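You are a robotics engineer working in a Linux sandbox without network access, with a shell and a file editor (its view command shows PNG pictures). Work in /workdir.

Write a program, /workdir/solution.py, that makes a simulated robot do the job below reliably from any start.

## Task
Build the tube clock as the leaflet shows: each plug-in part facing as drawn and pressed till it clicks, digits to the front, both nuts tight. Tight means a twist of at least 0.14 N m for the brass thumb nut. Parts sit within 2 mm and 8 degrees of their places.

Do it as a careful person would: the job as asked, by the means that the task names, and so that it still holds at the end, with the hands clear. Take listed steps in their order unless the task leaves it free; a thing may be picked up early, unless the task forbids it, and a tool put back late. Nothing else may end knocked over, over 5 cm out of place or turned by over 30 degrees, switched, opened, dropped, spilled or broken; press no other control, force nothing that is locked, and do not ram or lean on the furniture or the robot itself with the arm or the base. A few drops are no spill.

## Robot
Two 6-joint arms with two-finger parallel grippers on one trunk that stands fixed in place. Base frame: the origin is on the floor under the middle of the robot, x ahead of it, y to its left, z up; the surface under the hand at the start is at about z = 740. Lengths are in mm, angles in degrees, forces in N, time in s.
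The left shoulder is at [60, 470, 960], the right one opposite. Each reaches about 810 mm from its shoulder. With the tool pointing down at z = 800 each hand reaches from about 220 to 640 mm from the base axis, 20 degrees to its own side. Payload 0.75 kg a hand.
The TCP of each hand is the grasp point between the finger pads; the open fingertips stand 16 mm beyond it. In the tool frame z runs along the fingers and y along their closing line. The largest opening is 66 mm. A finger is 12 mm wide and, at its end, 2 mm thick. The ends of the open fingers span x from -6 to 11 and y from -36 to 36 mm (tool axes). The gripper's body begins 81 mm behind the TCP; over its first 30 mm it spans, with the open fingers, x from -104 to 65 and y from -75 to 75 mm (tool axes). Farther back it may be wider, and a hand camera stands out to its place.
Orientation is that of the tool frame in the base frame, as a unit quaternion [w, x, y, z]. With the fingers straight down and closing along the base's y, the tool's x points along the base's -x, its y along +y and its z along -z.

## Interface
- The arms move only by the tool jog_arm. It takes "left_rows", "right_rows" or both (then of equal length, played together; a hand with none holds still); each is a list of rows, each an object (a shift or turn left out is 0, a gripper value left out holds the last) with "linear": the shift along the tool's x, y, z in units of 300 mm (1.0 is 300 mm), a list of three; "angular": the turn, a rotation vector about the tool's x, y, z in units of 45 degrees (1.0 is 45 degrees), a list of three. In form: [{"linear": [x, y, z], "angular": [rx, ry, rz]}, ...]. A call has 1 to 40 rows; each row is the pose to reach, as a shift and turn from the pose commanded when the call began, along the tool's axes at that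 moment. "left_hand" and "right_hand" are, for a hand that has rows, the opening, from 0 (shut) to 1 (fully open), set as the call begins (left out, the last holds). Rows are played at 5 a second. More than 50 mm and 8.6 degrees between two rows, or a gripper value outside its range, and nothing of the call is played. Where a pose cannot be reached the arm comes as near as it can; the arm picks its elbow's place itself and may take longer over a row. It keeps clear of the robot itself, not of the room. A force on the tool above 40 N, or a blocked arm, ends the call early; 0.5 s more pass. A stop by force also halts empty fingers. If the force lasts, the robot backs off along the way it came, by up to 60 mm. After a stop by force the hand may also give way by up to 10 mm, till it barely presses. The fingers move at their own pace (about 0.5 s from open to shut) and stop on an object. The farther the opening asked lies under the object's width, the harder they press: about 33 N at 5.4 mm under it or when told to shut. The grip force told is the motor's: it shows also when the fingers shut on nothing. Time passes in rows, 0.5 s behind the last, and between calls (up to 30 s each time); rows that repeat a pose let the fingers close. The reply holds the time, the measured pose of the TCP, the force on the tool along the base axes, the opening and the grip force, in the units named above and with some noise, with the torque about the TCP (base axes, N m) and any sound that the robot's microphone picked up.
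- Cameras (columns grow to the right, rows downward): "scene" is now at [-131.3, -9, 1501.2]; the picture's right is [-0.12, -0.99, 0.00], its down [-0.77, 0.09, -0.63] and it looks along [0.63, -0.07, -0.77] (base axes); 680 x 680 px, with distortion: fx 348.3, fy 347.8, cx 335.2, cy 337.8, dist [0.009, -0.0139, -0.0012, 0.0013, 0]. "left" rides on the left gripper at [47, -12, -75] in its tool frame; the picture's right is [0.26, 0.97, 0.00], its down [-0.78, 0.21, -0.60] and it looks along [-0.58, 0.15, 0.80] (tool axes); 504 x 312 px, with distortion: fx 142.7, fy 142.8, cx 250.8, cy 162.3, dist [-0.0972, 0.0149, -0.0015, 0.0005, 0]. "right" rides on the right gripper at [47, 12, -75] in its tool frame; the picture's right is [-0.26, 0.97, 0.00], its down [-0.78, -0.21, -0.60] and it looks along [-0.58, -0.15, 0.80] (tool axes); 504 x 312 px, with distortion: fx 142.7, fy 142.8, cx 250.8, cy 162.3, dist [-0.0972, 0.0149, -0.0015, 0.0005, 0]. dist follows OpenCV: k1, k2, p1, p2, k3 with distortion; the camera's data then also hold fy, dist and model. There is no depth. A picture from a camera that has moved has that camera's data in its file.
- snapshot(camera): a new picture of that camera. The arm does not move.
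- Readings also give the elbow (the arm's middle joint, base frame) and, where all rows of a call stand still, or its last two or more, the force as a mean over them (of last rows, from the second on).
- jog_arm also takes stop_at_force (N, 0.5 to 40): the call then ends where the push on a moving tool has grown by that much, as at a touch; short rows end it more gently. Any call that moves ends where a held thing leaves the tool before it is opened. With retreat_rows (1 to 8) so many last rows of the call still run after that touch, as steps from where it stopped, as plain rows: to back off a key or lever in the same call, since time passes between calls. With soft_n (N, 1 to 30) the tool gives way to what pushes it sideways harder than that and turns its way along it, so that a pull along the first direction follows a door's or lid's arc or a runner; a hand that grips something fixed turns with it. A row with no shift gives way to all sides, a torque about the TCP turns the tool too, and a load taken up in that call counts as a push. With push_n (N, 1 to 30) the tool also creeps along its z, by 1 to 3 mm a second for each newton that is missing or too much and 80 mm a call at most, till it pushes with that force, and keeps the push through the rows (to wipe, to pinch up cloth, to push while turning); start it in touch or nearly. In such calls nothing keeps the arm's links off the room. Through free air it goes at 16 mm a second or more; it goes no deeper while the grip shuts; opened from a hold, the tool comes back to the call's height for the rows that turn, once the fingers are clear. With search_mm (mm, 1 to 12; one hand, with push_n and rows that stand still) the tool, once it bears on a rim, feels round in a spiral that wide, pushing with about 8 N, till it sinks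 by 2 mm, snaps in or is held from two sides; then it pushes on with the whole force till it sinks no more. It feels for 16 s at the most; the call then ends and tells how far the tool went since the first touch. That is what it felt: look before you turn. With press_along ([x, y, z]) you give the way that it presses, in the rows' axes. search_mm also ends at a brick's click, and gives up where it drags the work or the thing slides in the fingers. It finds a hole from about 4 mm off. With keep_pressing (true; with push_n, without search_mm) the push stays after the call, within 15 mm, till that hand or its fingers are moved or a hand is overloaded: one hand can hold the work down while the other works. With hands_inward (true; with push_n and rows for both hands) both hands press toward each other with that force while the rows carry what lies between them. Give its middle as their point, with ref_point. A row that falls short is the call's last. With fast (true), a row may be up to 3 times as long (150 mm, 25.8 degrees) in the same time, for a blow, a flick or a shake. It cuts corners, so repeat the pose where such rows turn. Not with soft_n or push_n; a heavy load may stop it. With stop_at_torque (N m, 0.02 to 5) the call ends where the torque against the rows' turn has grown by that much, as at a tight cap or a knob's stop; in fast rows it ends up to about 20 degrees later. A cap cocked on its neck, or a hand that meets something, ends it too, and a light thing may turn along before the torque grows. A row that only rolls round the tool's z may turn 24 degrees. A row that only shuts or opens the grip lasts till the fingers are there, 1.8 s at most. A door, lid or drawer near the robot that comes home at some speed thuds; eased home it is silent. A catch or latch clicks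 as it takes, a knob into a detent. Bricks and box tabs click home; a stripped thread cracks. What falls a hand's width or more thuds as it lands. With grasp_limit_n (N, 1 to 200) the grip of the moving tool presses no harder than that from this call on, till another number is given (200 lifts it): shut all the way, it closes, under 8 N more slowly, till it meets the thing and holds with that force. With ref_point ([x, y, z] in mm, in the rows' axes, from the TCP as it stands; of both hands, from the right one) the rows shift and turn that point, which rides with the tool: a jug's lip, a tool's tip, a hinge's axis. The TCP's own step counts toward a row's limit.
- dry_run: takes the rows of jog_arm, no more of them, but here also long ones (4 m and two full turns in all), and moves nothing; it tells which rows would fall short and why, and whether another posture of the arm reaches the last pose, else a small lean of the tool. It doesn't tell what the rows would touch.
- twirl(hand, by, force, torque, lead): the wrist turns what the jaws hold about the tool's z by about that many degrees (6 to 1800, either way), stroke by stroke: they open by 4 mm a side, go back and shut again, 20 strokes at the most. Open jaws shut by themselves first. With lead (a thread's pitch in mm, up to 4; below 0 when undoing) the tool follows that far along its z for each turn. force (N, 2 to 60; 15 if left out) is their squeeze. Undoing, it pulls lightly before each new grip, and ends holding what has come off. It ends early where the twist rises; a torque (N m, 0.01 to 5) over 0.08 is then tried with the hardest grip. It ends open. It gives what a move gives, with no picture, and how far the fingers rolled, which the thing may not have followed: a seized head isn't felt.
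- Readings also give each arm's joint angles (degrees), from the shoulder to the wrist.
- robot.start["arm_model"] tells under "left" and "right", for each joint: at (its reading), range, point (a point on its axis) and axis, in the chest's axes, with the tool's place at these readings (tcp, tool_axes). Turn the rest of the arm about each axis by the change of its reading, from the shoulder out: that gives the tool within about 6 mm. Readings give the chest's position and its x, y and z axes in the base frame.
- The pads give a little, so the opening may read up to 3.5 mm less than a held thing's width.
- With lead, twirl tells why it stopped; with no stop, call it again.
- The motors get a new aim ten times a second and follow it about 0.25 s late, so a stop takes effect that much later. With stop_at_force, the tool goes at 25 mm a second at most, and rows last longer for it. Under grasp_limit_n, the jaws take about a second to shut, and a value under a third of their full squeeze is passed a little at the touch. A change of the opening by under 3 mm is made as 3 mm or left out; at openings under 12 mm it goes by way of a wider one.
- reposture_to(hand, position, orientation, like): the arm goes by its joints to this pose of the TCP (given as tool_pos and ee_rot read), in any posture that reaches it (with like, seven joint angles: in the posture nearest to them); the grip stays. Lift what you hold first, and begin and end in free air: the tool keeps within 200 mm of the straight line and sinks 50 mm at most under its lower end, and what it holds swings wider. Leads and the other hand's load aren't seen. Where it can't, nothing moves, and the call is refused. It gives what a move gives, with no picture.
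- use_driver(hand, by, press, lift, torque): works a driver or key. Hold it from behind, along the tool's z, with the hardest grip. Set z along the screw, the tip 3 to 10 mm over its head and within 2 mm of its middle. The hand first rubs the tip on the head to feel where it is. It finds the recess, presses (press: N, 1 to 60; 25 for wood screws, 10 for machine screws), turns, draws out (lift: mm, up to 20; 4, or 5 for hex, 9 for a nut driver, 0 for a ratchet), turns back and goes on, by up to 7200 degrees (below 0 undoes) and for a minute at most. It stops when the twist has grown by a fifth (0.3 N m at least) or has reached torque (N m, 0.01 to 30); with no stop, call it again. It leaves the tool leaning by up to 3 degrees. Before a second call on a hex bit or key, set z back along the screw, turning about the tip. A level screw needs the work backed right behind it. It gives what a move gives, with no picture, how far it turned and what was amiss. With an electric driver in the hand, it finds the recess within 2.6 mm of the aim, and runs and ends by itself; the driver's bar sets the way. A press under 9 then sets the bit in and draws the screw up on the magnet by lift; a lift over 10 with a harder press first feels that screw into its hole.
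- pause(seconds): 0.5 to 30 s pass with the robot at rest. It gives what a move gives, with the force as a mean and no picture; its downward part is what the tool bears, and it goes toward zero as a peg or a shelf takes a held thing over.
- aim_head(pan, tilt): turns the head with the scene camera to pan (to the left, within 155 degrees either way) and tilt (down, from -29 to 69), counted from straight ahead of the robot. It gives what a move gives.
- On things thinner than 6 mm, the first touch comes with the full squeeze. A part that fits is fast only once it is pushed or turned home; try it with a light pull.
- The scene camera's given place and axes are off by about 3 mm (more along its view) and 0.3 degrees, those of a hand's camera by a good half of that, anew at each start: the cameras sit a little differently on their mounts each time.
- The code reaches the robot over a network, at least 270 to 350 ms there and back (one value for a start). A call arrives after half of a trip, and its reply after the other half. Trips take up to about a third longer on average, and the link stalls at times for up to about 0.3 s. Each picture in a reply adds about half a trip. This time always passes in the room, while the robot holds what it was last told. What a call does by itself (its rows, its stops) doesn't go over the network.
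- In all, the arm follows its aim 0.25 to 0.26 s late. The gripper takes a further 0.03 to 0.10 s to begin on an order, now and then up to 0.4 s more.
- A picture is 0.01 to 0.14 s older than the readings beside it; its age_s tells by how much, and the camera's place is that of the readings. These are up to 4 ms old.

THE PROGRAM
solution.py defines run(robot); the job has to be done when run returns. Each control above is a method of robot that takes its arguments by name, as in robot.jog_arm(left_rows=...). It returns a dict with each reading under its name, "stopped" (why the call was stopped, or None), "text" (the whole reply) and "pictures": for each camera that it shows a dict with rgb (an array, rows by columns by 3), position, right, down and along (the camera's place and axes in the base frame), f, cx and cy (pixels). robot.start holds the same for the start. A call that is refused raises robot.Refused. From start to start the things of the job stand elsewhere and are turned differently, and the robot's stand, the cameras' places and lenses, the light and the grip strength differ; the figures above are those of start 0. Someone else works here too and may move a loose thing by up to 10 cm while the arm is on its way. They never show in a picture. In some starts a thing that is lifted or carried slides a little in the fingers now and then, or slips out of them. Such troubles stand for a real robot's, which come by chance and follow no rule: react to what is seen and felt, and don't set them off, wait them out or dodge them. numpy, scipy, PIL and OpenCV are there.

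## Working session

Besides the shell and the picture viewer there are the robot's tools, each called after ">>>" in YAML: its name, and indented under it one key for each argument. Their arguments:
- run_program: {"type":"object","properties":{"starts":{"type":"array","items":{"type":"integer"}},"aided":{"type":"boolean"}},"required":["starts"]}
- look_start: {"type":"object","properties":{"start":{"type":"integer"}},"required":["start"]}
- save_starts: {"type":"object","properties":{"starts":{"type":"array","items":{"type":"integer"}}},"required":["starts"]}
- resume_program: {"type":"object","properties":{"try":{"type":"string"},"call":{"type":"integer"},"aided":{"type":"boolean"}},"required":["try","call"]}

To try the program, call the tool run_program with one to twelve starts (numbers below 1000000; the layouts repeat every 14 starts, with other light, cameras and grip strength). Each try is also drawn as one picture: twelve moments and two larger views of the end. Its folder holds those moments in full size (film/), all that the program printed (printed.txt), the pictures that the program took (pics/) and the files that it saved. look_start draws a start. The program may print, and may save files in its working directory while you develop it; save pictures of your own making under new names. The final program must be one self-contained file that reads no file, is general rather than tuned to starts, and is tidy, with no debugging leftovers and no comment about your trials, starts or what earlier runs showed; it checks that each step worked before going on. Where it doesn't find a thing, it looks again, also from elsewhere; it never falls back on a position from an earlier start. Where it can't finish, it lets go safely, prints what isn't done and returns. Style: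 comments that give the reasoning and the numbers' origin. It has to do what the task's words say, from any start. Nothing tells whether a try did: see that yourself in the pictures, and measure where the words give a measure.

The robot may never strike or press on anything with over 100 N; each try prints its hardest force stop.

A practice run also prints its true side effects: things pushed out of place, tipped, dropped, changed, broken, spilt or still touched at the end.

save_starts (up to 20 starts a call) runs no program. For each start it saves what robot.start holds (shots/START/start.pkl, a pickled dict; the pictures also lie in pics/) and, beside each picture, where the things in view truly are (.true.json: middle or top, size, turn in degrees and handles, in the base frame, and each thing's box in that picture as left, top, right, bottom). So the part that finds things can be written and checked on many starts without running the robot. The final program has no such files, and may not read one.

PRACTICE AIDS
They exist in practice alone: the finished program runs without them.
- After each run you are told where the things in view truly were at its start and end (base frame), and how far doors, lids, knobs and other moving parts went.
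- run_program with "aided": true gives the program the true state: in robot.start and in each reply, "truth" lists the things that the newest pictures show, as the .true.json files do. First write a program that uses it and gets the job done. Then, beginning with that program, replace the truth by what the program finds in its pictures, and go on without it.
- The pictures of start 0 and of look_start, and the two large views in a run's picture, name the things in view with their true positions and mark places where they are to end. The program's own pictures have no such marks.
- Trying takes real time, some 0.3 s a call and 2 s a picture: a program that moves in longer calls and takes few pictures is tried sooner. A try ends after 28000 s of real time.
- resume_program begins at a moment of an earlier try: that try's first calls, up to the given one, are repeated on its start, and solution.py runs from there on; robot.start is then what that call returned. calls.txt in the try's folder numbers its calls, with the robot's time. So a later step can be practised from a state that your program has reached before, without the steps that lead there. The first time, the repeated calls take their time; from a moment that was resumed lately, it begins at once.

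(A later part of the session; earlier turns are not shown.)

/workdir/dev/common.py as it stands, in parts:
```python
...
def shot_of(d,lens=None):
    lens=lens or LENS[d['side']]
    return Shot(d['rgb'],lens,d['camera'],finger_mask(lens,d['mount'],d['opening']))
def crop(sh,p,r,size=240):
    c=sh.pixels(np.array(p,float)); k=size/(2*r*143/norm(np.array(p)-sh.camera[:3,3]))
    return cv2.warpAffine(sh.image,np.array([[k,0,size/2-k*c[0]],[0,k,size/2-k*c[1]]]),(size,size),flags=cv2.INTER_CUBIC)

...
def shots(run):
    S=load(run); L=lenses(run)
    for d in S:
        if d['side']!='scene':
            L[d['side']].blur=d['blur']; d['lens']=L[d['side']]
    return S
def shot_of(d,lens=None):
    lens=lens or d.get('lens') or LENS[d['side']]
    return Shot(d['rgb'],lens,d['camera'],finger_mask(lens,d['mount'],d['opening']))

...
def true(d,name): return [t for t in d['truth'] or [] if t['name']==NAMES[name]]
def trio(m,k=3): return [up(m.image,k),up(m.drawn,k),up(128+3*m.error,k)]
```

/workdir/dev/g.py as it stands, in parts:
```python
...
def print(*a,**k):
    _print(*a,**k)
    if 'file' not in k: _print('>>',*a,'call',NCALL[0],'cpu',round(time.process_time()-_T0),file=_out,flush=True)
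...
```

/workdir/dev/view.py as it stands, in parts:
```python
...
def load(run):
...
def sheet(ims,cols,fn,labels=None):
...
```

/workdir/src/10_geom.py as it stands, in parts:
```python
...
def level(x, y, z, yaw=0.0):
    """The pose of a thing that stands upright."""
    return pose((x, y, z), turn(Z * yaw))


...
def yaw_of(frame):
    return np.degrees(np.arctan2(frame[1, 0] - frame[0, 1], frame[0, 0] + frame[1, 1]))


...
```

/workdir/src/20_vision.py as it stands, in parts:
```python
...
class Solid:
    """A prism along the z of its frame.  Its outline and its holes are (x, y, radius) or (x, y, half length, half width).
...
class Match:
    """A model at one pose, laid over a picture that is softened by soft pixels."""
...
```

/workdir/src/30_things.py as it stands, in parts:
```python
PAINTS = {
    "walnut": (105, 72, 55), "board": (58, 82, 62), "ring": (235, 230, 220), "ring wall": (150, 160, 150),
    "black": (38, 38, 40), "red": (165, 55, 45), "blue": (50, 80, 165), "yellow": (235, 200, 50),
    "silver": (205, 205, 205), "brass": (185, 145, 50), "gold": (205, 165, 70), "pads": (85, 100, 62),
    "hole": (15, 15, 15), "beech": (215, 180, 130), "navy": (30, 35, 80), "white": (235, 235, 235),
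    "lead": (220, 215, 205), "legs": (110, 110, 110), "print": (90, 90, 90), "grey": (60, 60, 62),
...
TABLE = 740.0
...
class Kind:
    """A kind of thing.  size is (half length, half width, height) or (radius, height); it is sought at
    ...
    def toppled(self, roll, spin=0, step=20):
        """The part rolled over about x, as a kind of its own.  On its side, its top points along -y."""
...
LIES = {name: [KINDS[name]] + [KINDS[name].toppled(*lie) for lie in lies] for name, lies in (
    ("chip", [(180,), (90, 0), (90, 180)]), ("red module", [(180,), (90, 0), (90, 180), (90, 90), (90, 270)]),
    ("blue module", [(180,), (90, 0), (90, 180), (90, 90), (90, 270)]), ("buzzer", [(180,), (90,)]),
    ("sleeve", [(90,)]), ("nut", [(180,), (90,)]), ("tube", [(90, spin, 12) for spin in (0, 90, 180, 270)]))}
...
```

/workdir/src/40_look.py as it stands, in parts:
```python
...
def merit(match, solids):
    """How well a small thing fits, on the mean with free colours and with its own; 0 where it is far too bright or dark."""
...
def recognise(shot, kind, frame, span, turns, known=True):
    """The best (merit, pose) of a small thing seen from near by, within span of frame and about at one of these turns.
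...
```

```bash
cd /workdir/dev; export OMP_NUM_THREADS=1; cat > v4.py <<'E'
from common import *
S=load('050'); ims=[];L=[]
for i,n in [(i,'tube') for i in (8,9,10,12,16,17,18,20)]+[(i,'nut') for i in (71,72,73,75)]:
    d=S[i]; sh=shot_of(d); t=[t for t in true(d,n) if t['tilt']>30][0]; p=t['centre']
    ims.append(crop(sh,p,50 if n=='tube' else 25,380)); L.append(i)
    if i in (8,71): print(t)
sheet(ims,4,'/workdir/v/a.png',L)
E
python v4.py
```

```text
{'name': 'digit tube', 'centre': [404.0, 93.0, 750.0], 'size': [19.0, 19.0, 67.0], 'yaw': -133.0, 'tilt': 90, 'foot_top_z': [736.0, 763.0]}
{'name': 'brass thumb nut', 'centre': [485.0, -303.0, 750.0], 'size': [21.0, 21.0, 13.0], 'yaw': -150.0, 'tilt': 90, 'foot_top_z': [737.0, 763.0]}
```

View /workdir/v/a.png

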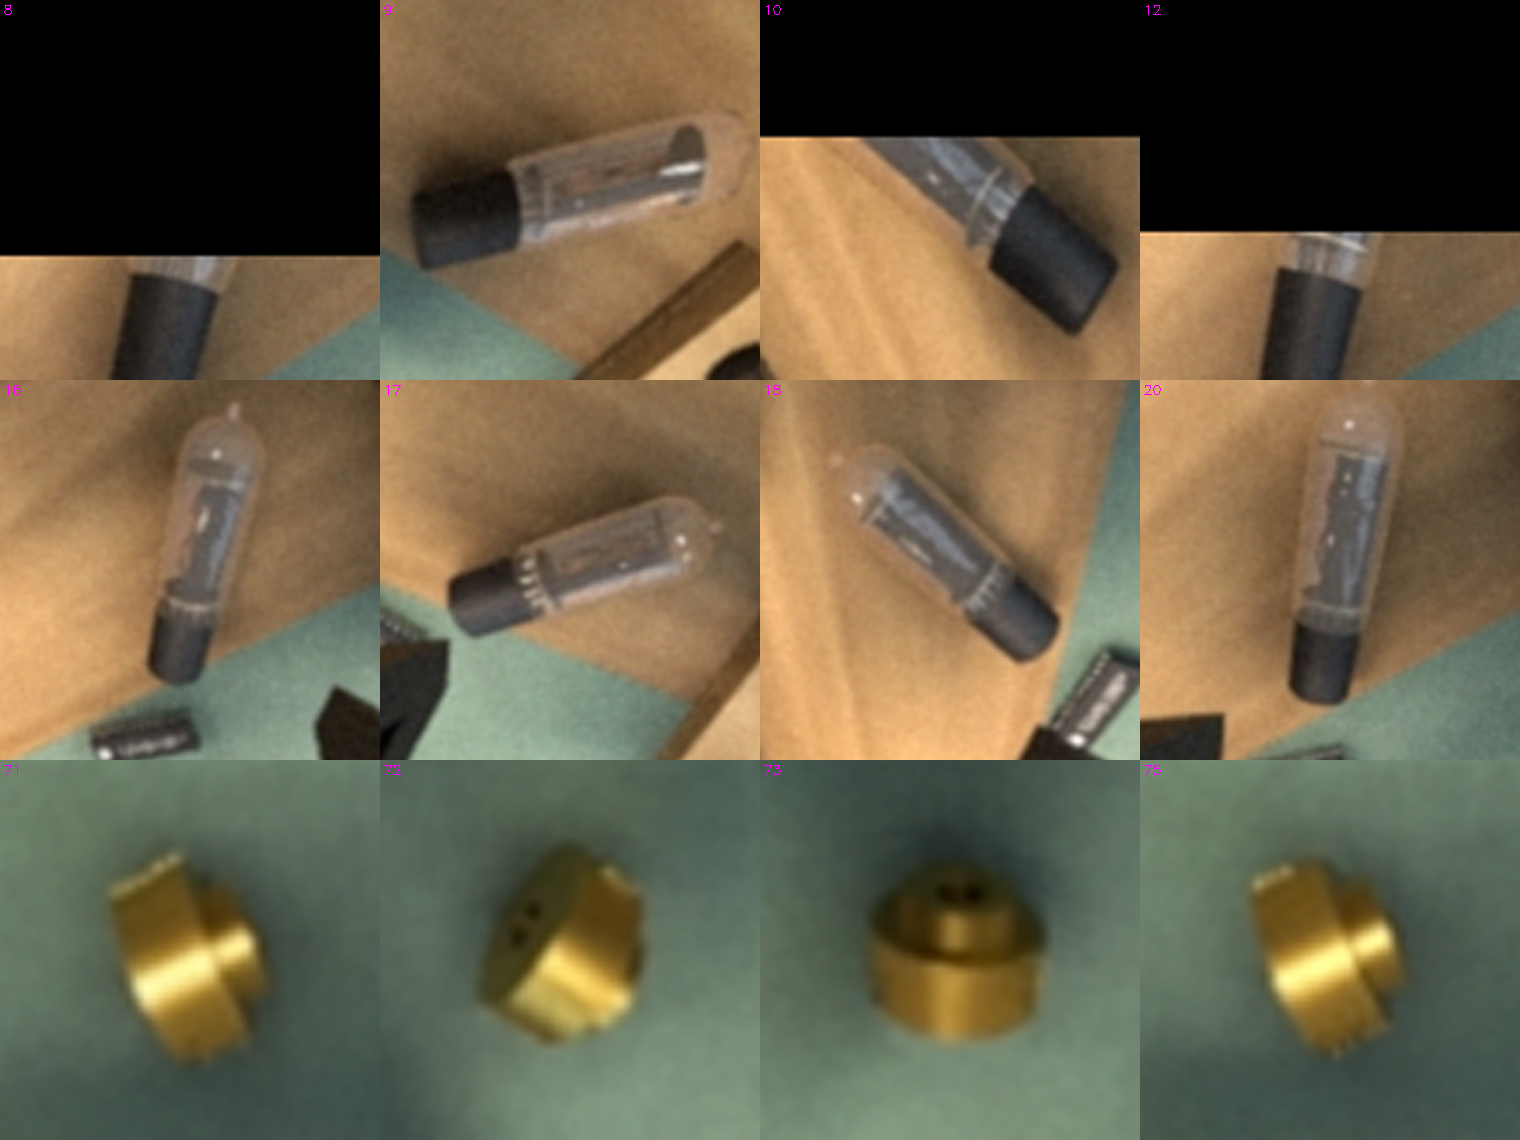

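```bash
cd /workdir/dev; export OMP_NUM_THREADS=1; cat > v7.py <<'E'
from common import *
S=shots('050')
PAINTS['smoke']=(125,120,125); PAINTS['clear']=(165,140,120)
A=Kind('tube',[Solid((0,0,8.9),0,19.1,'black'),Solid((0,0,6.5),19.1,55,'smoke')],(9.5,67),15).toppled(90,0,12)
B=Kind('tube',[Solid((0,0,8.9),0,19.1,'black'),Solid((0,0,7.5),19.1,25,'smoke'),Solid((0,0,5.5),25,55,'legs')],(9.5,67),15).toppled(90,0,12)
C=Kind('tube',[Solid((0,0,8.9),0,19.1,'black'),Solid((0,0,8),19.1,55,'smoke')],(9.5,67),15).toppled(90,0,12)
ims=[]
for i in (9,16,17,18,20,21,22):
    sh=shot_of(S[i]); o=[]
    for k in (A,B,C):
        s,F=recognise(sh,k,level(415,100,TABLE),25,k.turns,False); o.append('%.2f (%.0f %.0f %.0f)'%(s,F[0,3]-404,F[1,3]-93,yaw_of(F)))
        if k is B: ims+=trio(Match(sh,k.solids,F,1.2),3)[:2]
    print(i,*o)
for i in (71,72,73,75,76,77,79,80,81):
    sh=shot_of(S[i]); k=LIES['nut'][2]
    s,F=recognise(sh,k,level(490,-300,TABLE),25,k.turns,False); m=Match(sh,k.solids,F,1.2); m2=Match(sh,k.solids,F,2.5)
    print(i,'%.2f (%.0f %.0f %.0f)'%(s,F[0,3]-485,F[1,3]+303,yaw_of(F)),m.score,m2.score,merit(Match(sh,k.solids,F@level(0,0,0,180),1.2),k.solids))
    if i<75: ims+=trio(m,5)[:2]
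sheet(ims,6,'/workdir/v/a.png')
E
timeout 550 python v7.py
```

```text
9 0.51 (-1 1 -131) 0.56 (-1 1 -132) 0.41 (-2 -0 -128)
16 0.58 (-1 4 -134) 0.63 (-1 4 -134) 0.57 (-2 2 -130)
17 0.72 (-3 1 -129) 0.72 (-2 2 -133) 0.45 (-6 -3 -118)
18 0.58 (-1 3 -133) 0.66 (-2 2 -129) 0.54 (0 4 -136)
20 0.62 (0 5 -138) 0.66 (-1 4 -135) 0.60 (-0 4 -135)
21 0.62 (-2 1 -130) 0.58 (-1 2 -133) 0.53 (-2 1 -130)
22 0.66 (-0 3 -133) 0.64 (-1 1 -130) 0.60 (1 4 -136)
71 0.12 (-0 -1 42) 0.1193532943725586 0.4108228087425232 0.08385962247848511
72 0.49 (-7 -5 -101) 0.4966534972190857 0.5933888852596283 0.24507102370262146
73 0.45 (2 -1 -150) 0.569527804851532 0.705337792634964 -0.4618268609046936
75 0.11 (-1 -0 36) 0.11997413635253906 0.39523762464523315 0.06252467632293701
76 0.48 (-6 -5 -94) 0.4799867272377014 0.5615576207637787 0.30976325273513794
77 0.42 (0 1 29) 0.3647957444190979 0.7799540311098099 0.21080806851387024
79 0.17 (-2 -1 37) 0.17963916063308716 0.48383402824401855 0.14273783564567566
80 0.51 (-7 -5 -94) 0.5146037340164185 0.5679839253425598 0.33173519372940063
81 0.45 (2 -1 -148) 0.5582994520664215 0.7304430305957794 -0.4900587201118469
```

View /workdir/v/a.png

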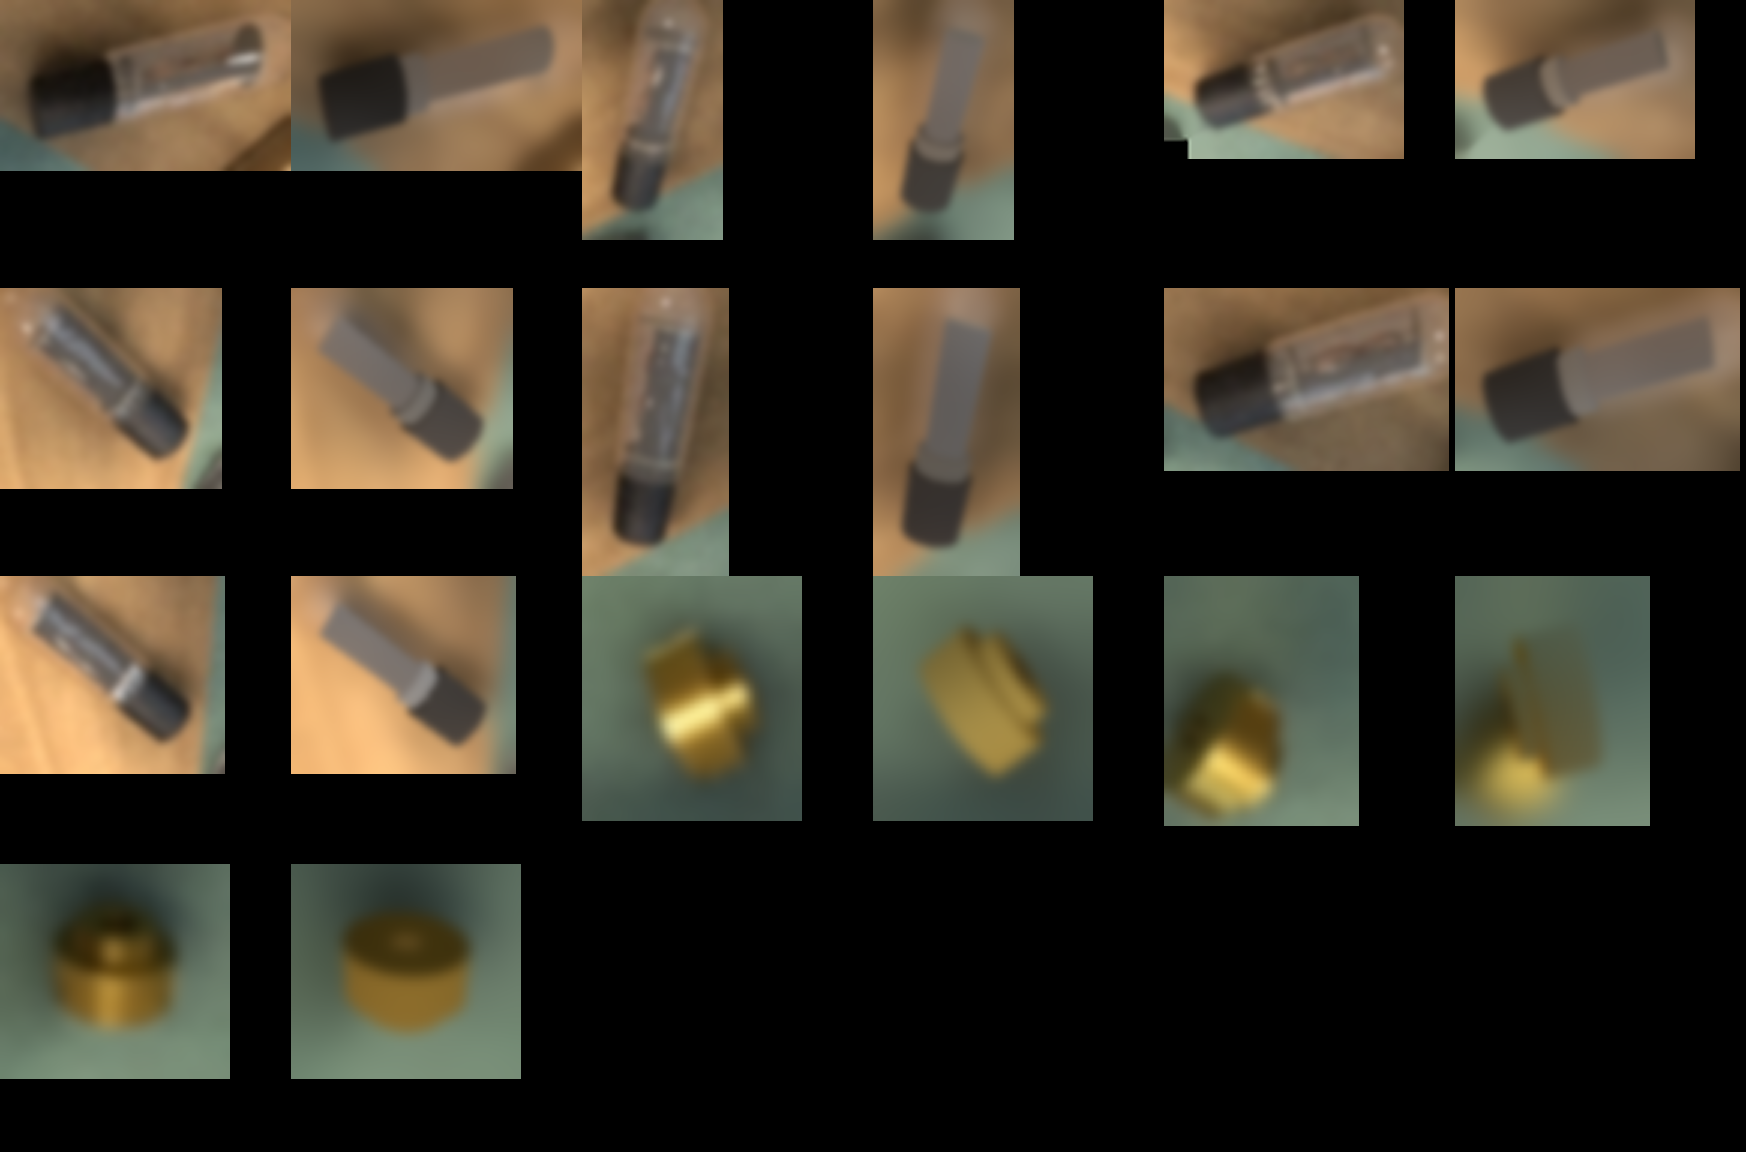

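```bash
cd /workdir; wc -l src/*; cat dev/build.sh; cat dev/x.py; cat src/10_geom.py src/20_vision.py
```

```text
    87 src/10_geom.py
   369 src/20_vision.py
   130 src/30_things.py
   229 src/40_look.py
   276 src/50_arm.py
    80 src/55_room.py
    52 src/60_calib.py
   211 src/70_bench.py
   120 src/75_plan.py
   343 src/80_looking.py
   275 src/82_handling.py
   302 src/85_steps.py
    21 src/90_run.py
  2495 total
#!/bin/bash
cd /workdir; cat src/[0-9]*.py "$@" > solution.py
RESUME=('048_start23',66)
def drop(job,name,tilt,height):
    b=job.bench
    thing=min(b.of_kind(name),key=lambda t:t.frame[0,3])
    if name=='tube': goals=[(0,level(410,90,TABLE,yaw)) for yaw in ALL_ROUND]
    else: goals=job.spare_places(thing,b.base)
    if name=='tube': job.face_tube(thing)
    arm,goal=job.take(thing,goals,rough=True)
    tool=shifted(goal@inv(arm.hold),height*Z); job.go(arm,tool)
    tool=max((pose(tool[:3,3],turn(tool[:3,1]*s*tilt)@tool[:3,:3]) for s in (1,-1)),key=arm.leeway); arm.move(tool)
    arm.grip(60); arm.held=None; b.lost[name]=arm.tool[:3,3]; arm.move(arm.tool@pose(-50*Z))
def mend(job,name):
    b=job.bench
    for k in range(5):
        try:
            job.clear_hands(); job.survey()
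            if not b.of_kind(name): job.hunt(name)
            thing=min(b.of_kind(name),key=lambda t:norm(t.frame[:3,3]-b.lost[name])); job.check_lie(thing); say('STANDS',name,vs(name,thing.frame)); return thing
        except Trouble as t: print('Trouble',t)
def main(job):
    job.bench.fixtures=None; job.survey()
    for name,tilt,h in (('tube',35,30),('blue module',50,70),('red module',65,60),('buzzer',50,60),('nut',75,70),('tube',25,40)):
        say('=== DROP',name)
        try: drop(job,name,tilt,h)
        except Trouble as t: print('Trouble in drop',t)
        t=mend(job,name)
        if t and name=='tube':
            try: job.face_tube(t); job.shift(t,job.bench.base)
            except Trouble as e: print('Trouble',e)
import cv2
import numpy as np
from scipy.ndimage import map_coordinates
from scipy.optimize import least_squares
from scipy.spatial.transform import Rotation


class Trouble(Exception):
    """A step went wrong in a way that another try may mend."""


# ----------------------------------------------------------------------------
# Poses.  A pose is a 4 x 4 matrix; lengths are in mm, angles in degrees.
# ----------------------------------------------------------------------------

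X, Y, Z = np.eye(3)


def turn(vector):
    """The 3 x 3 matrix of a rotation vector."""
    return cv2.Rodrigues(np.radians(np.asarray(vector, float)))[0]


def turn_of(matrix):
    """The rotation vector of a rotation matrix or a pose."""
    return Rotation.from_matrix(matrix[:3, :3]).as_rotvec(degrees=True)


def pose(place=(0, 0, 0), axes=None):
    out = np.eye(4)
    out[:3, 3] = place
    if axes is not None:
        out[:3, :3] = axes[:3, :3]
    return out


def level(x, y, z, yaw=0.0):
    """The pose of a thing that stands upright."""
    return pose((x, y, z), turn(Z * yaw))


def inv(frame):
    return pose(-frame[:3, :3].T @ frame[:3, 3], frame[:3, :3].T)


def carry(frame, points):
    """Points given in a frame, as seen from outside of it."""
    return np.asarray(points, float) @ frame[:3, :3].T + frame[:3, 3]


def shifted(frame, by):
    return pose(frame[:3, 3] + by, frame)


def nudged(frame, step):
    """A frame shifted by step[:3] and turned about its origin by step[3:]."""
    return pose(frame[:3, 3] + step[:3], turn(step[3:]) @ frame[:3, :3])


def gap(frame, other):
    """The step that takes other to frame."""
    return np.r_[frame[:3, 3] - other[:3, 3], turn_of(frame[:3, :3] @ other[:3, :3].T)]


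def yaw_of(frame):
    return np.degrees(np.arctan2(frame[1, 0] - frame[0, 1], frame[0, 0] + frame[1, 1]))


def tilt_of(frame):
    return np.degrees(np.arccos(np.clip(frame[2, 2], -1, 1)))


def upright(frame, height):
    return level(frame[0, 3], frame[1, 3], height, yaw_of(frame))


def apart(frame, other):
    return norm(frame[:2, 3] - other[:2, 3])


def wrap(angle, period=360.0):
    return (angle + period / 2) % period - period / 2


def norm(vector):
    return float(np.linalg.norm(vector))


# ----------------------------------------------------------------------------
# Seeing.  A thing is measured by drawing its model as the camera would see it
# and moving the model until drawing and picture agree.
# ----------------------------------------------------------------------------

# Four rays a pixel, on a turned grid so that edges fall in quarter-pixel steps.
SUB_PIXELS = np.array([(-1, -3), (3, -1), (1, 3), (-3, 1)]) / 8.0
FAR = np.float32(1e6)
SHEEN = 6


def blur(image, sigma):
    if sigma <= 0:
        return image
    return cv2.GaussianBlur(image, (0, 0), sigma, borderType=cv2.BORDER_REPLICATE).reshape(image.shape)


def grow(mask, pixels):
    disc = cv2.getStructuringElement(cv2.MORPH_ELLIPSE, (2 * pixels + 1, 2 * pixels + 1))
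    return cv2.dilate(mask.astype(np.uint8), disc) > 0


class Lens:
    """A camera's pixels and their rays, with OpenCV's distortion model."""

    def __init__(self, picture):
        self.height, self.width = picture["rgb"].shape[:2]
        self.focus = np.array([picture["f"], picture.get("fy", picture["f"])])
        self.middle = np.array([picture["cx"], picture["cy"]])
        self.dist = np.array(picture.get("dist", np.zeros(5)), float)
        grid = np.stack(np.meshgrid(np.arange(self.width), np.arange(self.height)), -1)
        rays = self.rays(grid)[..., :2]
        by_row, by_column = np.gradient(rays, axis=(0, 1))
        slope = np.stack([by_column, by_row], -1)
        self.flat = rays.astype(np.float32)
        self.sub = np.stack([rays + slope @ offset for offset in SUB_PIXELS]).astype(np.float32)
        self.stretch = np.linalg.inv(slope).astype(np.float32)
        self.blur = 0.8
        self.widest = 1.3 * np.linalg.norm(rays, axis=-1).max()

    def bend(self, flat):
        k1, k2, p1, p2, k3 = self.dist
        x, y = flat[..., 0], flat[..., 1]
        r2 = x * x + y * y
        scale = 1 + r2 * (k1 + r2 * (k2 + r2 * k3))
        return np.stack([x * scale + 2 * p1 * x * y + p2 * (r2 + 2 * x * x),
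                         y * scale + 2 * p2 * x * y + p1 * (r2 + 2 * y * y)], -1)

    def rays(self, pixels):
        wanted = (np.asarray(pixels, float) - self.middle) / self.focus
        flat = wanted.copy()
        for _ in range(25):
            flat -= 0.8 * (self.bend(flat) - wanted)
        return np.concatenate([flat, np.ones_like(flat[..., :1])], -1)

    def pixels(self, points):
        """Where points in the camera's frame fall; those behind it land outside the picture."""
        flat = points[..., :2] / np.maximum(points[..., 2:], 1e-3)
        flat = flat / np.maximum(np.linalg.norm(flat, axis=-1, keepdims=True) / self.widest, 1)
        return self.bend(flat) * self.focus + self.middle

    def window(self, points, margin):
        """The part of the picture that holds these points, as left, top, right, bottom."""
        at = self.pixels(points)
        size = (self.width, self.height)
        return (*np.clip(np.floor(at.min(0) - margin), 0, size).astype(int),
                *np.clip(np.ceil(at.max(0) + margin + 1), 0, size).astype(int))


class Solid:
    """A prism along the z of its frame.  Its outline and its holes are (x, y, radius) or (x, y, half length, half width).

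    top, side and inner name its paints; faces with the same name share one colour.
    """

    def __init__(self, outline, low, high, top, side=None, holes=(), inner=None, frame=np.eye(4)):
        self.outline, self.low, self.high, self.holes, self.frame = outline, low, high, holes, frame
        self.top, self.side = top, side or top
        self.inner = inner or self.side
        x, y, a, b = *outline[:3], outline[-1]
        if len(outline) == 3:
            rim = [(1.083 * np.cos(t), 1.083 * np.sin(t)) for t in np.arange(8) * np.pi / 4]
        else:
            rim = [(i, j) for i in (-1, -0.5, 0, 0.5, 1) for j in (-1, 1)]
        self.corners = carry(frame, [(x + a * i, y + b * j, z) for i, j in rim for z in (low, high)])

    def placed(self, frame):
        return Solid(self.outline, self.low, self.high, self.top, self.side, self.holes, self.inner, frame @ self.frame)

    def moved(self, *by):
        return self.placed(pose(by))


def crossing(shape, eye, dx, dy):
    """Where rays enter and leave an upright outline, and whether they do so through its ends."""
    ex, ey = np.float32(eye[0] - shape[0]), np.float32(eye[1] - shape[1])
    if len(shape) == 3:
        square = dx * dx + dy * dy
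        middle = -(ex * dx + ey * dy) / square
        rest = np.float32(shape[2] ** 2) * square - (ex * dy - ey * dx) ** 2
        half = np.sqrt(np.maximum(rest, 0)) / square
        return np.where(rest > 0, middle - half, FAR), middle + half, False, False
    mid_x, mid_y = -ex / dx, -ey / dy
    half_x, half_y = np.float32(shape[2]) / np.abs(dx), np.float32(shape[3]) / np.abs(dy)
    in_x, in_y, out_x, out_y = mid_x - half_x, mid_y - half_y, mid_x + half_x, mid_y + half_y
    return np.maximum(in_x, in_y), np.minimum(out_x, out_y), in_x > in_y, out_x < out_y


def draw(solids, seen, lens, window):
    """Casts rays at solids whose pose in the camera's frame is seen.

    Gives each ray's face number (0: none) and depth, and the faces as (paint, kind).
    """
    left, top, right, bottom = window
    flat = lens.sub[:, top:bottom, left:right]
    depth = np.full(flat.shape[:3], FAR, np.float32)
    label = np.zeros(flat.shape[:3], np.int32)
    faces = {None: 0}

    def face(paint, kind):
        return faces.setdefault((paint, kind), len(faces))

    def wall(paint, kinds, ends):
        if ends is False:
            return face(paint, "top" if "top" in kinds else kinds[1])
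        return np.where(ends, face(paint, kinds[0]), face(paint, kinds[1]))

    for solid in solids:
        a, b, c, d = lens.window(carry(seen, solid.corners), 2)
        part = np.s_[:, max(b - top, 0):max(d - top, 0), max(a - left, 0):max(c - left, 0)]
        if not flat[part].size:
            continue
        back = inv(seen @ solid.frame)
        eye = back[:3, 3]
        dx, dy, dz = (flat[part][..., 0] * x + flat[part][..., 1] * y + z for x, y, z in back[:3, :3].astype(np.float32))
        for ray in (dx, dy, dz):
            ray[np.abs(ray) < 1e-6] = 1e-6
        kinds = ["top" if abs(up) > 0.5 else kind for up, kind in zip(solid.frame[2], ("end", "side", "lid"))]
        upper, lower = np.float32(solid.high - eye[2]) / dz, np.float32(solid.low - eye[2]) / dz
        lid, floor = np.minimum(upper, lower), np.maximum(upper, lower)
        enter, leave, ends, _ = crossing(solid.outline, eye, dx, dy)
        hit = np.maximum(lid, enter)
        what = np.where(lid >= enter, face(solid.top, kinds[2]), wall(solid.side, kinds[:2], ends))
        for hole in solid.holes:
            enter, beyond, _, ends = crossing(hole, eye, dx, dy)
            inside = (enter < hit) & (hit < beyond)
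            hit = np.where(inside, beyond, hit)
            what = np.where(inside, wall(solid.inner, ("inner end", "inner"), ends), what)
        nearer = (hit > 0) & (hit <= np.minimum(floor, leave)) & (hit < depth[part])
        np.copyto(depth[part], hit, where=nearer)
        np.copyto(label[part], what, where=nearer)
    return label, depth, list(faces)[1:]


def corners_of(solids):
    return np.concatenate([solid.corners for solid in solids])


def nominal(faces):
    """The faces' colours under even light; walls get a good half of what tops get."""
    return np.array([np.multiply(PAINTS[paint], 1.0 if kind == "top" else 0.55) for paint, kind in faces],
                    np.float32).reshape(-1, 3)


class Shot:
    """A picture, the pose of its camera and the pixels that show something else than the work."""

    def __init__(self, rgb, lens, camera, hidden=None):
        self.image = np.asarray(rgb, np.float32)
        self.lens, self.camera = lens, camera
        self.hidden = np.zeros(self.image.shape[:2], bool) if hidden is None else hidden
        self.kept = {}

    def pixels(self, points):
        return self.lens.pixels(carry(inv(self.camera), points))

    def on_level(self, pixels, height):
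        """The points at that height that show in these pixels."""
        rays = self.lens.rays(pixels) @ self.camera[:3, :3].T
        return self.camera[:3, 3] + rays * (height - self.camera[2, 3]) / rays[..., 2:]

    def cover(self, solids, frame, margin=2):
        """The pixels that solids at this pose would fill."""
        seen = inv(self.camera) @ frame
        left, top, right, bottom = window = self.lens.window(carry(seen, corners_of(solids)), 2)
        mask = np.zeros_like(self.hidden)
        mask[top:bottom, left:right] = draw(solids, seen, self.lens, window)[0].any(0)
        return grow(mask, margin)

    def without(self, mask):
        return Shot(self.image, self.lens, self.camera, self.hidden | mask)

    def usual_colour(self, window):
        left, top, right, bottom = window
        return np.median(self.image[top:bottom:2, left:right:2].reshape(-1, 3), 0)

    def detail(self, soft):
        """The picture without its slow changes, and the square of that."""
        if soft not in self.kept:
            free = (~self.hidden).astype(np.float32)
            image = Match.spread(self.image, free, soft + 0.1)
            image = (image - Match.spread(image, free, 4 + soft)) * free[..., None]
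            self.kept[soft] = image, (image ** 2).sum(-1)
        return self.kept[soft]

    def contrast(self, size, soft):
        """The free pixels, the table with things of that size wiped off it, what was wiped off, and their products."""
        width = 2 * int(1.6 * 2 ** np.ceil(np.log2(max(size, 8)))) + 1
        if (width, soft) not in self.kept:
            free = (~self.hidden).astype(np.float32)
            filled = np.where(self.hidden[..., None], Match.spread(self.image, free, width / 6, True), self.image)
            ground = cv2.medianBlur(np.clip(filled, 0, 255).astype(np.uint8), width) * free[..., None]
            rest = Match.spread(self.image, free, soft) * free[..., None] - ground
            self.kept[width, soft] = free, ground, rest, [(a * b).sum(-1) for a, b in (
                (rest, rest), (rest, ground), (ground, ground))]
        return self.kept[width, soft]


class Match:
    """A model at one pose, laid over a picture that is softened by soft pixels."""

    def __init__(self, shot, solids, frame, soft=0.0, window=None, stiff=3.0):
        self.frame, self.shot = frame, shot
        self.seen = inv(shot.camera) @ frame
        self.window = window or shot.lens.window(carry(self.seen, corners_of(solids)), 5 + 2.5 * soft)
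        left, top, right, bottom = self.window
        self.part = np.s_[top:bottom, left:right]
        self.score = self.shown = self.area = 0.0
        if min(right - left, bottom - top) < 6:
            return
        label, self.depth, self.faces = draw(solids, self.seen, shot.lens, self.window)
        size, count = label.shape[1:], len(self.faces) + 1
        slots = np.arange(size[0] * size[1]).reshape(size) * count
        shares = np.bincount((slots + label).ravel(), minlength=slots.size * count).astype(np.float32)
        self.sigma = float(np.hypot(shot.lens.blur, soft))
        self.shares = shares = blur(shares.reshape(*size, count) / len(SUB_PIXELS), self.sigma)
        free = (~shot.hidden[self.part]).astype(np.float32)
        self.body = 1 - shares[..., 0]
        self.area = float((self.body * free).sum())
        if self.area < 8:
            return
        self.shown = self.area / float(self.body.sum())
        self.image = self.spread(shot.image[self.part], free, soft)
        # What lies behind the thing is taken to go on from around it.
        around = free * (self.body < 0.04)
        self.ground = self.spread(self.image, around, 1.5 + soft, always=True)
        self.weight = free * (blur(self.body, 1.0 + 0.5 * soft) > 0.02)
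        self.paint(stiff)

    @staticmethod
    def spread(image, known, sigma, always=False):
        """A blur that draws on the known pixels alone; with always it fills the whole window."""
        if sigma <= 0:
            return image
        stack = np.dstack([image * known[..., None], known])
        sums = blur(stack, sigma)
        if always:
            sums += 0.01 * blur(stack, 2.5 * sigma) + 1e-4 * stack.mean((0, 1))
        return sums[..., :3] / np.maximum(sums[..., 3:], 1e-9)

    def paint(self, stiff):
        """Light differs from face to face, so each gets the colour that fits best; stiff pixels' worth
        of its nominal colour keeps the small ones sensible."""
        used = self.weight > 0
        shares = self.shares[used][:, 1:]
        rest = (self.image - self.shares[..., :1] * self.ground)[used]
        expected = nominal(self.faces)
        plain = shares @ expected
        self.gain = (plain * rest).sum() / max((plain * plain).sum(), 1e-6)
        self.colours = np.linalg.solve(shares.T @ shares + stiff * np.eye(len(expected)),
                                       shares.T @ rest + stiff * self.gain * expected).astype(np.float32)
        self.own = self.shares[..., 1:] @ self.colours
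        # Sheen and shadow change the colours slowly across a face.
        lit = (self.image - self.shares[..., :1] * self.ground) * self.own * self.weight[..., None]
        sums = blur(np.dstack([lit, self.own ** 2 * self.weight[..., None]]), SHEEN * self.sigma)
        self.own *= (sums[..., :3] + 20) / (sums[..., 3:] + 20)
        self.drawn = self.own + self.shares[..., :1] * self.ground
        self.error = self.edges(self.image - self.drawn)
        # The score is the share of the picture's edges that the drawing explains.
        left_over = (self.error ** 2).sum(-1)[used].sum()
        self.score = 1 - float(left_over / max((self.edges(self.image) ** 2).sum(-1)[used].sum(), 1e-6))

    def edges(self, image):
        """Takes out slow changes, such as shadows and sheen."""
        known = self.weight[..., None]
        sigma = 2.5 * self.sigma
        return (image - blur(image * known, sigma) / np.maximum(blur(known, sigma), 1e-4)) * known

    def equations(self):
        """The normal equations for a step of the pose (mm and degrees, in the camera's outer frame)."""
        lens, camera = self.shot.lens, self.shot.camera
        reach = int(2 * self.sigma + 1.5)
        depth = self.depth.min(0)
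        nearby = cv2.erode(depth, np.ones((2 * reach + 1, 2 * reach + 1), np.uint8))
        depth = np.where(depth < FAR, cv2.erode(depth, np.ones((3, 3), np.uint8)), nearby)
        used = (self.weight > 0) & (depth < FAR)
        slopes = []
        for axis in (1, 0):
            slope = np.gradient(self.own, axis=axis) - self.ground * np.gradient(self.body, axis=axis)[..., None]
            slopes.append(self.edges(slope)[used])
        flat, depth = lens.flat[self.part][used], depth[used]
        across = np.zeros((len(flat), 2, 3), np.float32)
        across[:, 0, 0] = across[:, 1, 1] = 1
        across[:, :, 2] = -flat
        per_mm = (lens.stretch[self.part][used] @ across / depth[:, None, None]) @ camera[:3, :3].T
        arms = carry(camera, np.c_[flat, np.ones(len(flat))] * depth[:, None]) - self.frame[:3, 3]
        flow = np.concatenate([per_mm, np.radians(np.cross(arms[:, None], per_mm))], -1)
        rows = -np.stack(slopes, -1) @ flow
        error = self.error[used]
        # Errors well above the usual ones come from things that the model lacks, and count less.
        size = blur((self.error ** 2).sum(-1), 1.0)[used] / 3
        usual = max(float(np.median(size)), 2.0)
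        weight = 1 / (usual + 0.25 * size) / (4 * np.pi * self.sigma ** 2)
        weighted = (rows * weight[:, None, None]).reshape(-1, 6)
        return weighted.T @ rows.reshape(-1, 6), weighted.T @ error.ravel()


def score_of(match):
    return match.score


def first_of(entry):
    return entry[0]


def model_error(solids, frame, camera):
    """The covariance that a pose has at the least, as a model's edges are only right to some 0.3 mm.

    That much of its size goes into its distance and its turn in the picture, and more into its slant.
    """
    corners = carry(frame, corners_of(solids))
    middle = (corners.min(0) + corners.max(0)) / 2
    share = 0.3 / np.sqrt(((corners - middle) ** 2).sum(1).mean())
    sight = middle - camera[:3, 3]
    along = sight / norm(sight)
    across = np.linalg.svd(along[None])[2][1:]
    modes = [np.r_[sight, 0, 0, 0]] + [np.r_[np.cross(axis, frame[:3, 3] - middle), np.degrees(axis)]
                                       for axis in (along, *2 * across)]
    return share ** 2 * np.transpose(modes) @ np.array(modes)


def fit(shot, solids, frame, doubt, softs=(2.0, 0.7, 0.0), prior=None, rounds=4, judged=1.2):
    """Moves solids from frame to where the picture shows them.

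    doubt tells by how many mm and degrees the prior pose may be off.  The answer is a Match with the
    pose's information matrix as sure.  It is scored in a picture so soft that lettering does not count.
    """
    prior = frame if prior is None else prior
    pull = np.diag(1 / np.square(np.asarray(doubt, float)))
    sure, floor = pull, model_error(solids, frame, shot.camera)
    for soft in softs:
        for _ in range(rounds):
            # Far from the answer, free colours would soak up the misfit that has to move the model.
            match = Match(shot, solids, frame, soft, stiff=3 + 100 * soft ** 2)
            if not match.shown:
                break
            information, urge = match.equations()
            trust = np.linalg.inv(np.eye(6) + information @ floor)
            sure = pull + trust @ information
            step = np.linalg.solve(sure, trust @ urge - pull @ gap(frame, prior))
            before = shot.pixels(carry(frame, solids[0].corners))
            moved = np.median(np.linalg.norm(shot.pixels(carry(nudged(frame, step), solids[0].corners)) - before, axis=-1))
            frame = nudged(frame, step * min(1, (1.5 + 1.5 * soft) / max(moved, 1e-6)))
            if moved < 0.06 + 0.1 * soft:
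                break
    match = Match(shot, solids, frame, judged)
    match.sure = sure
    return match
```

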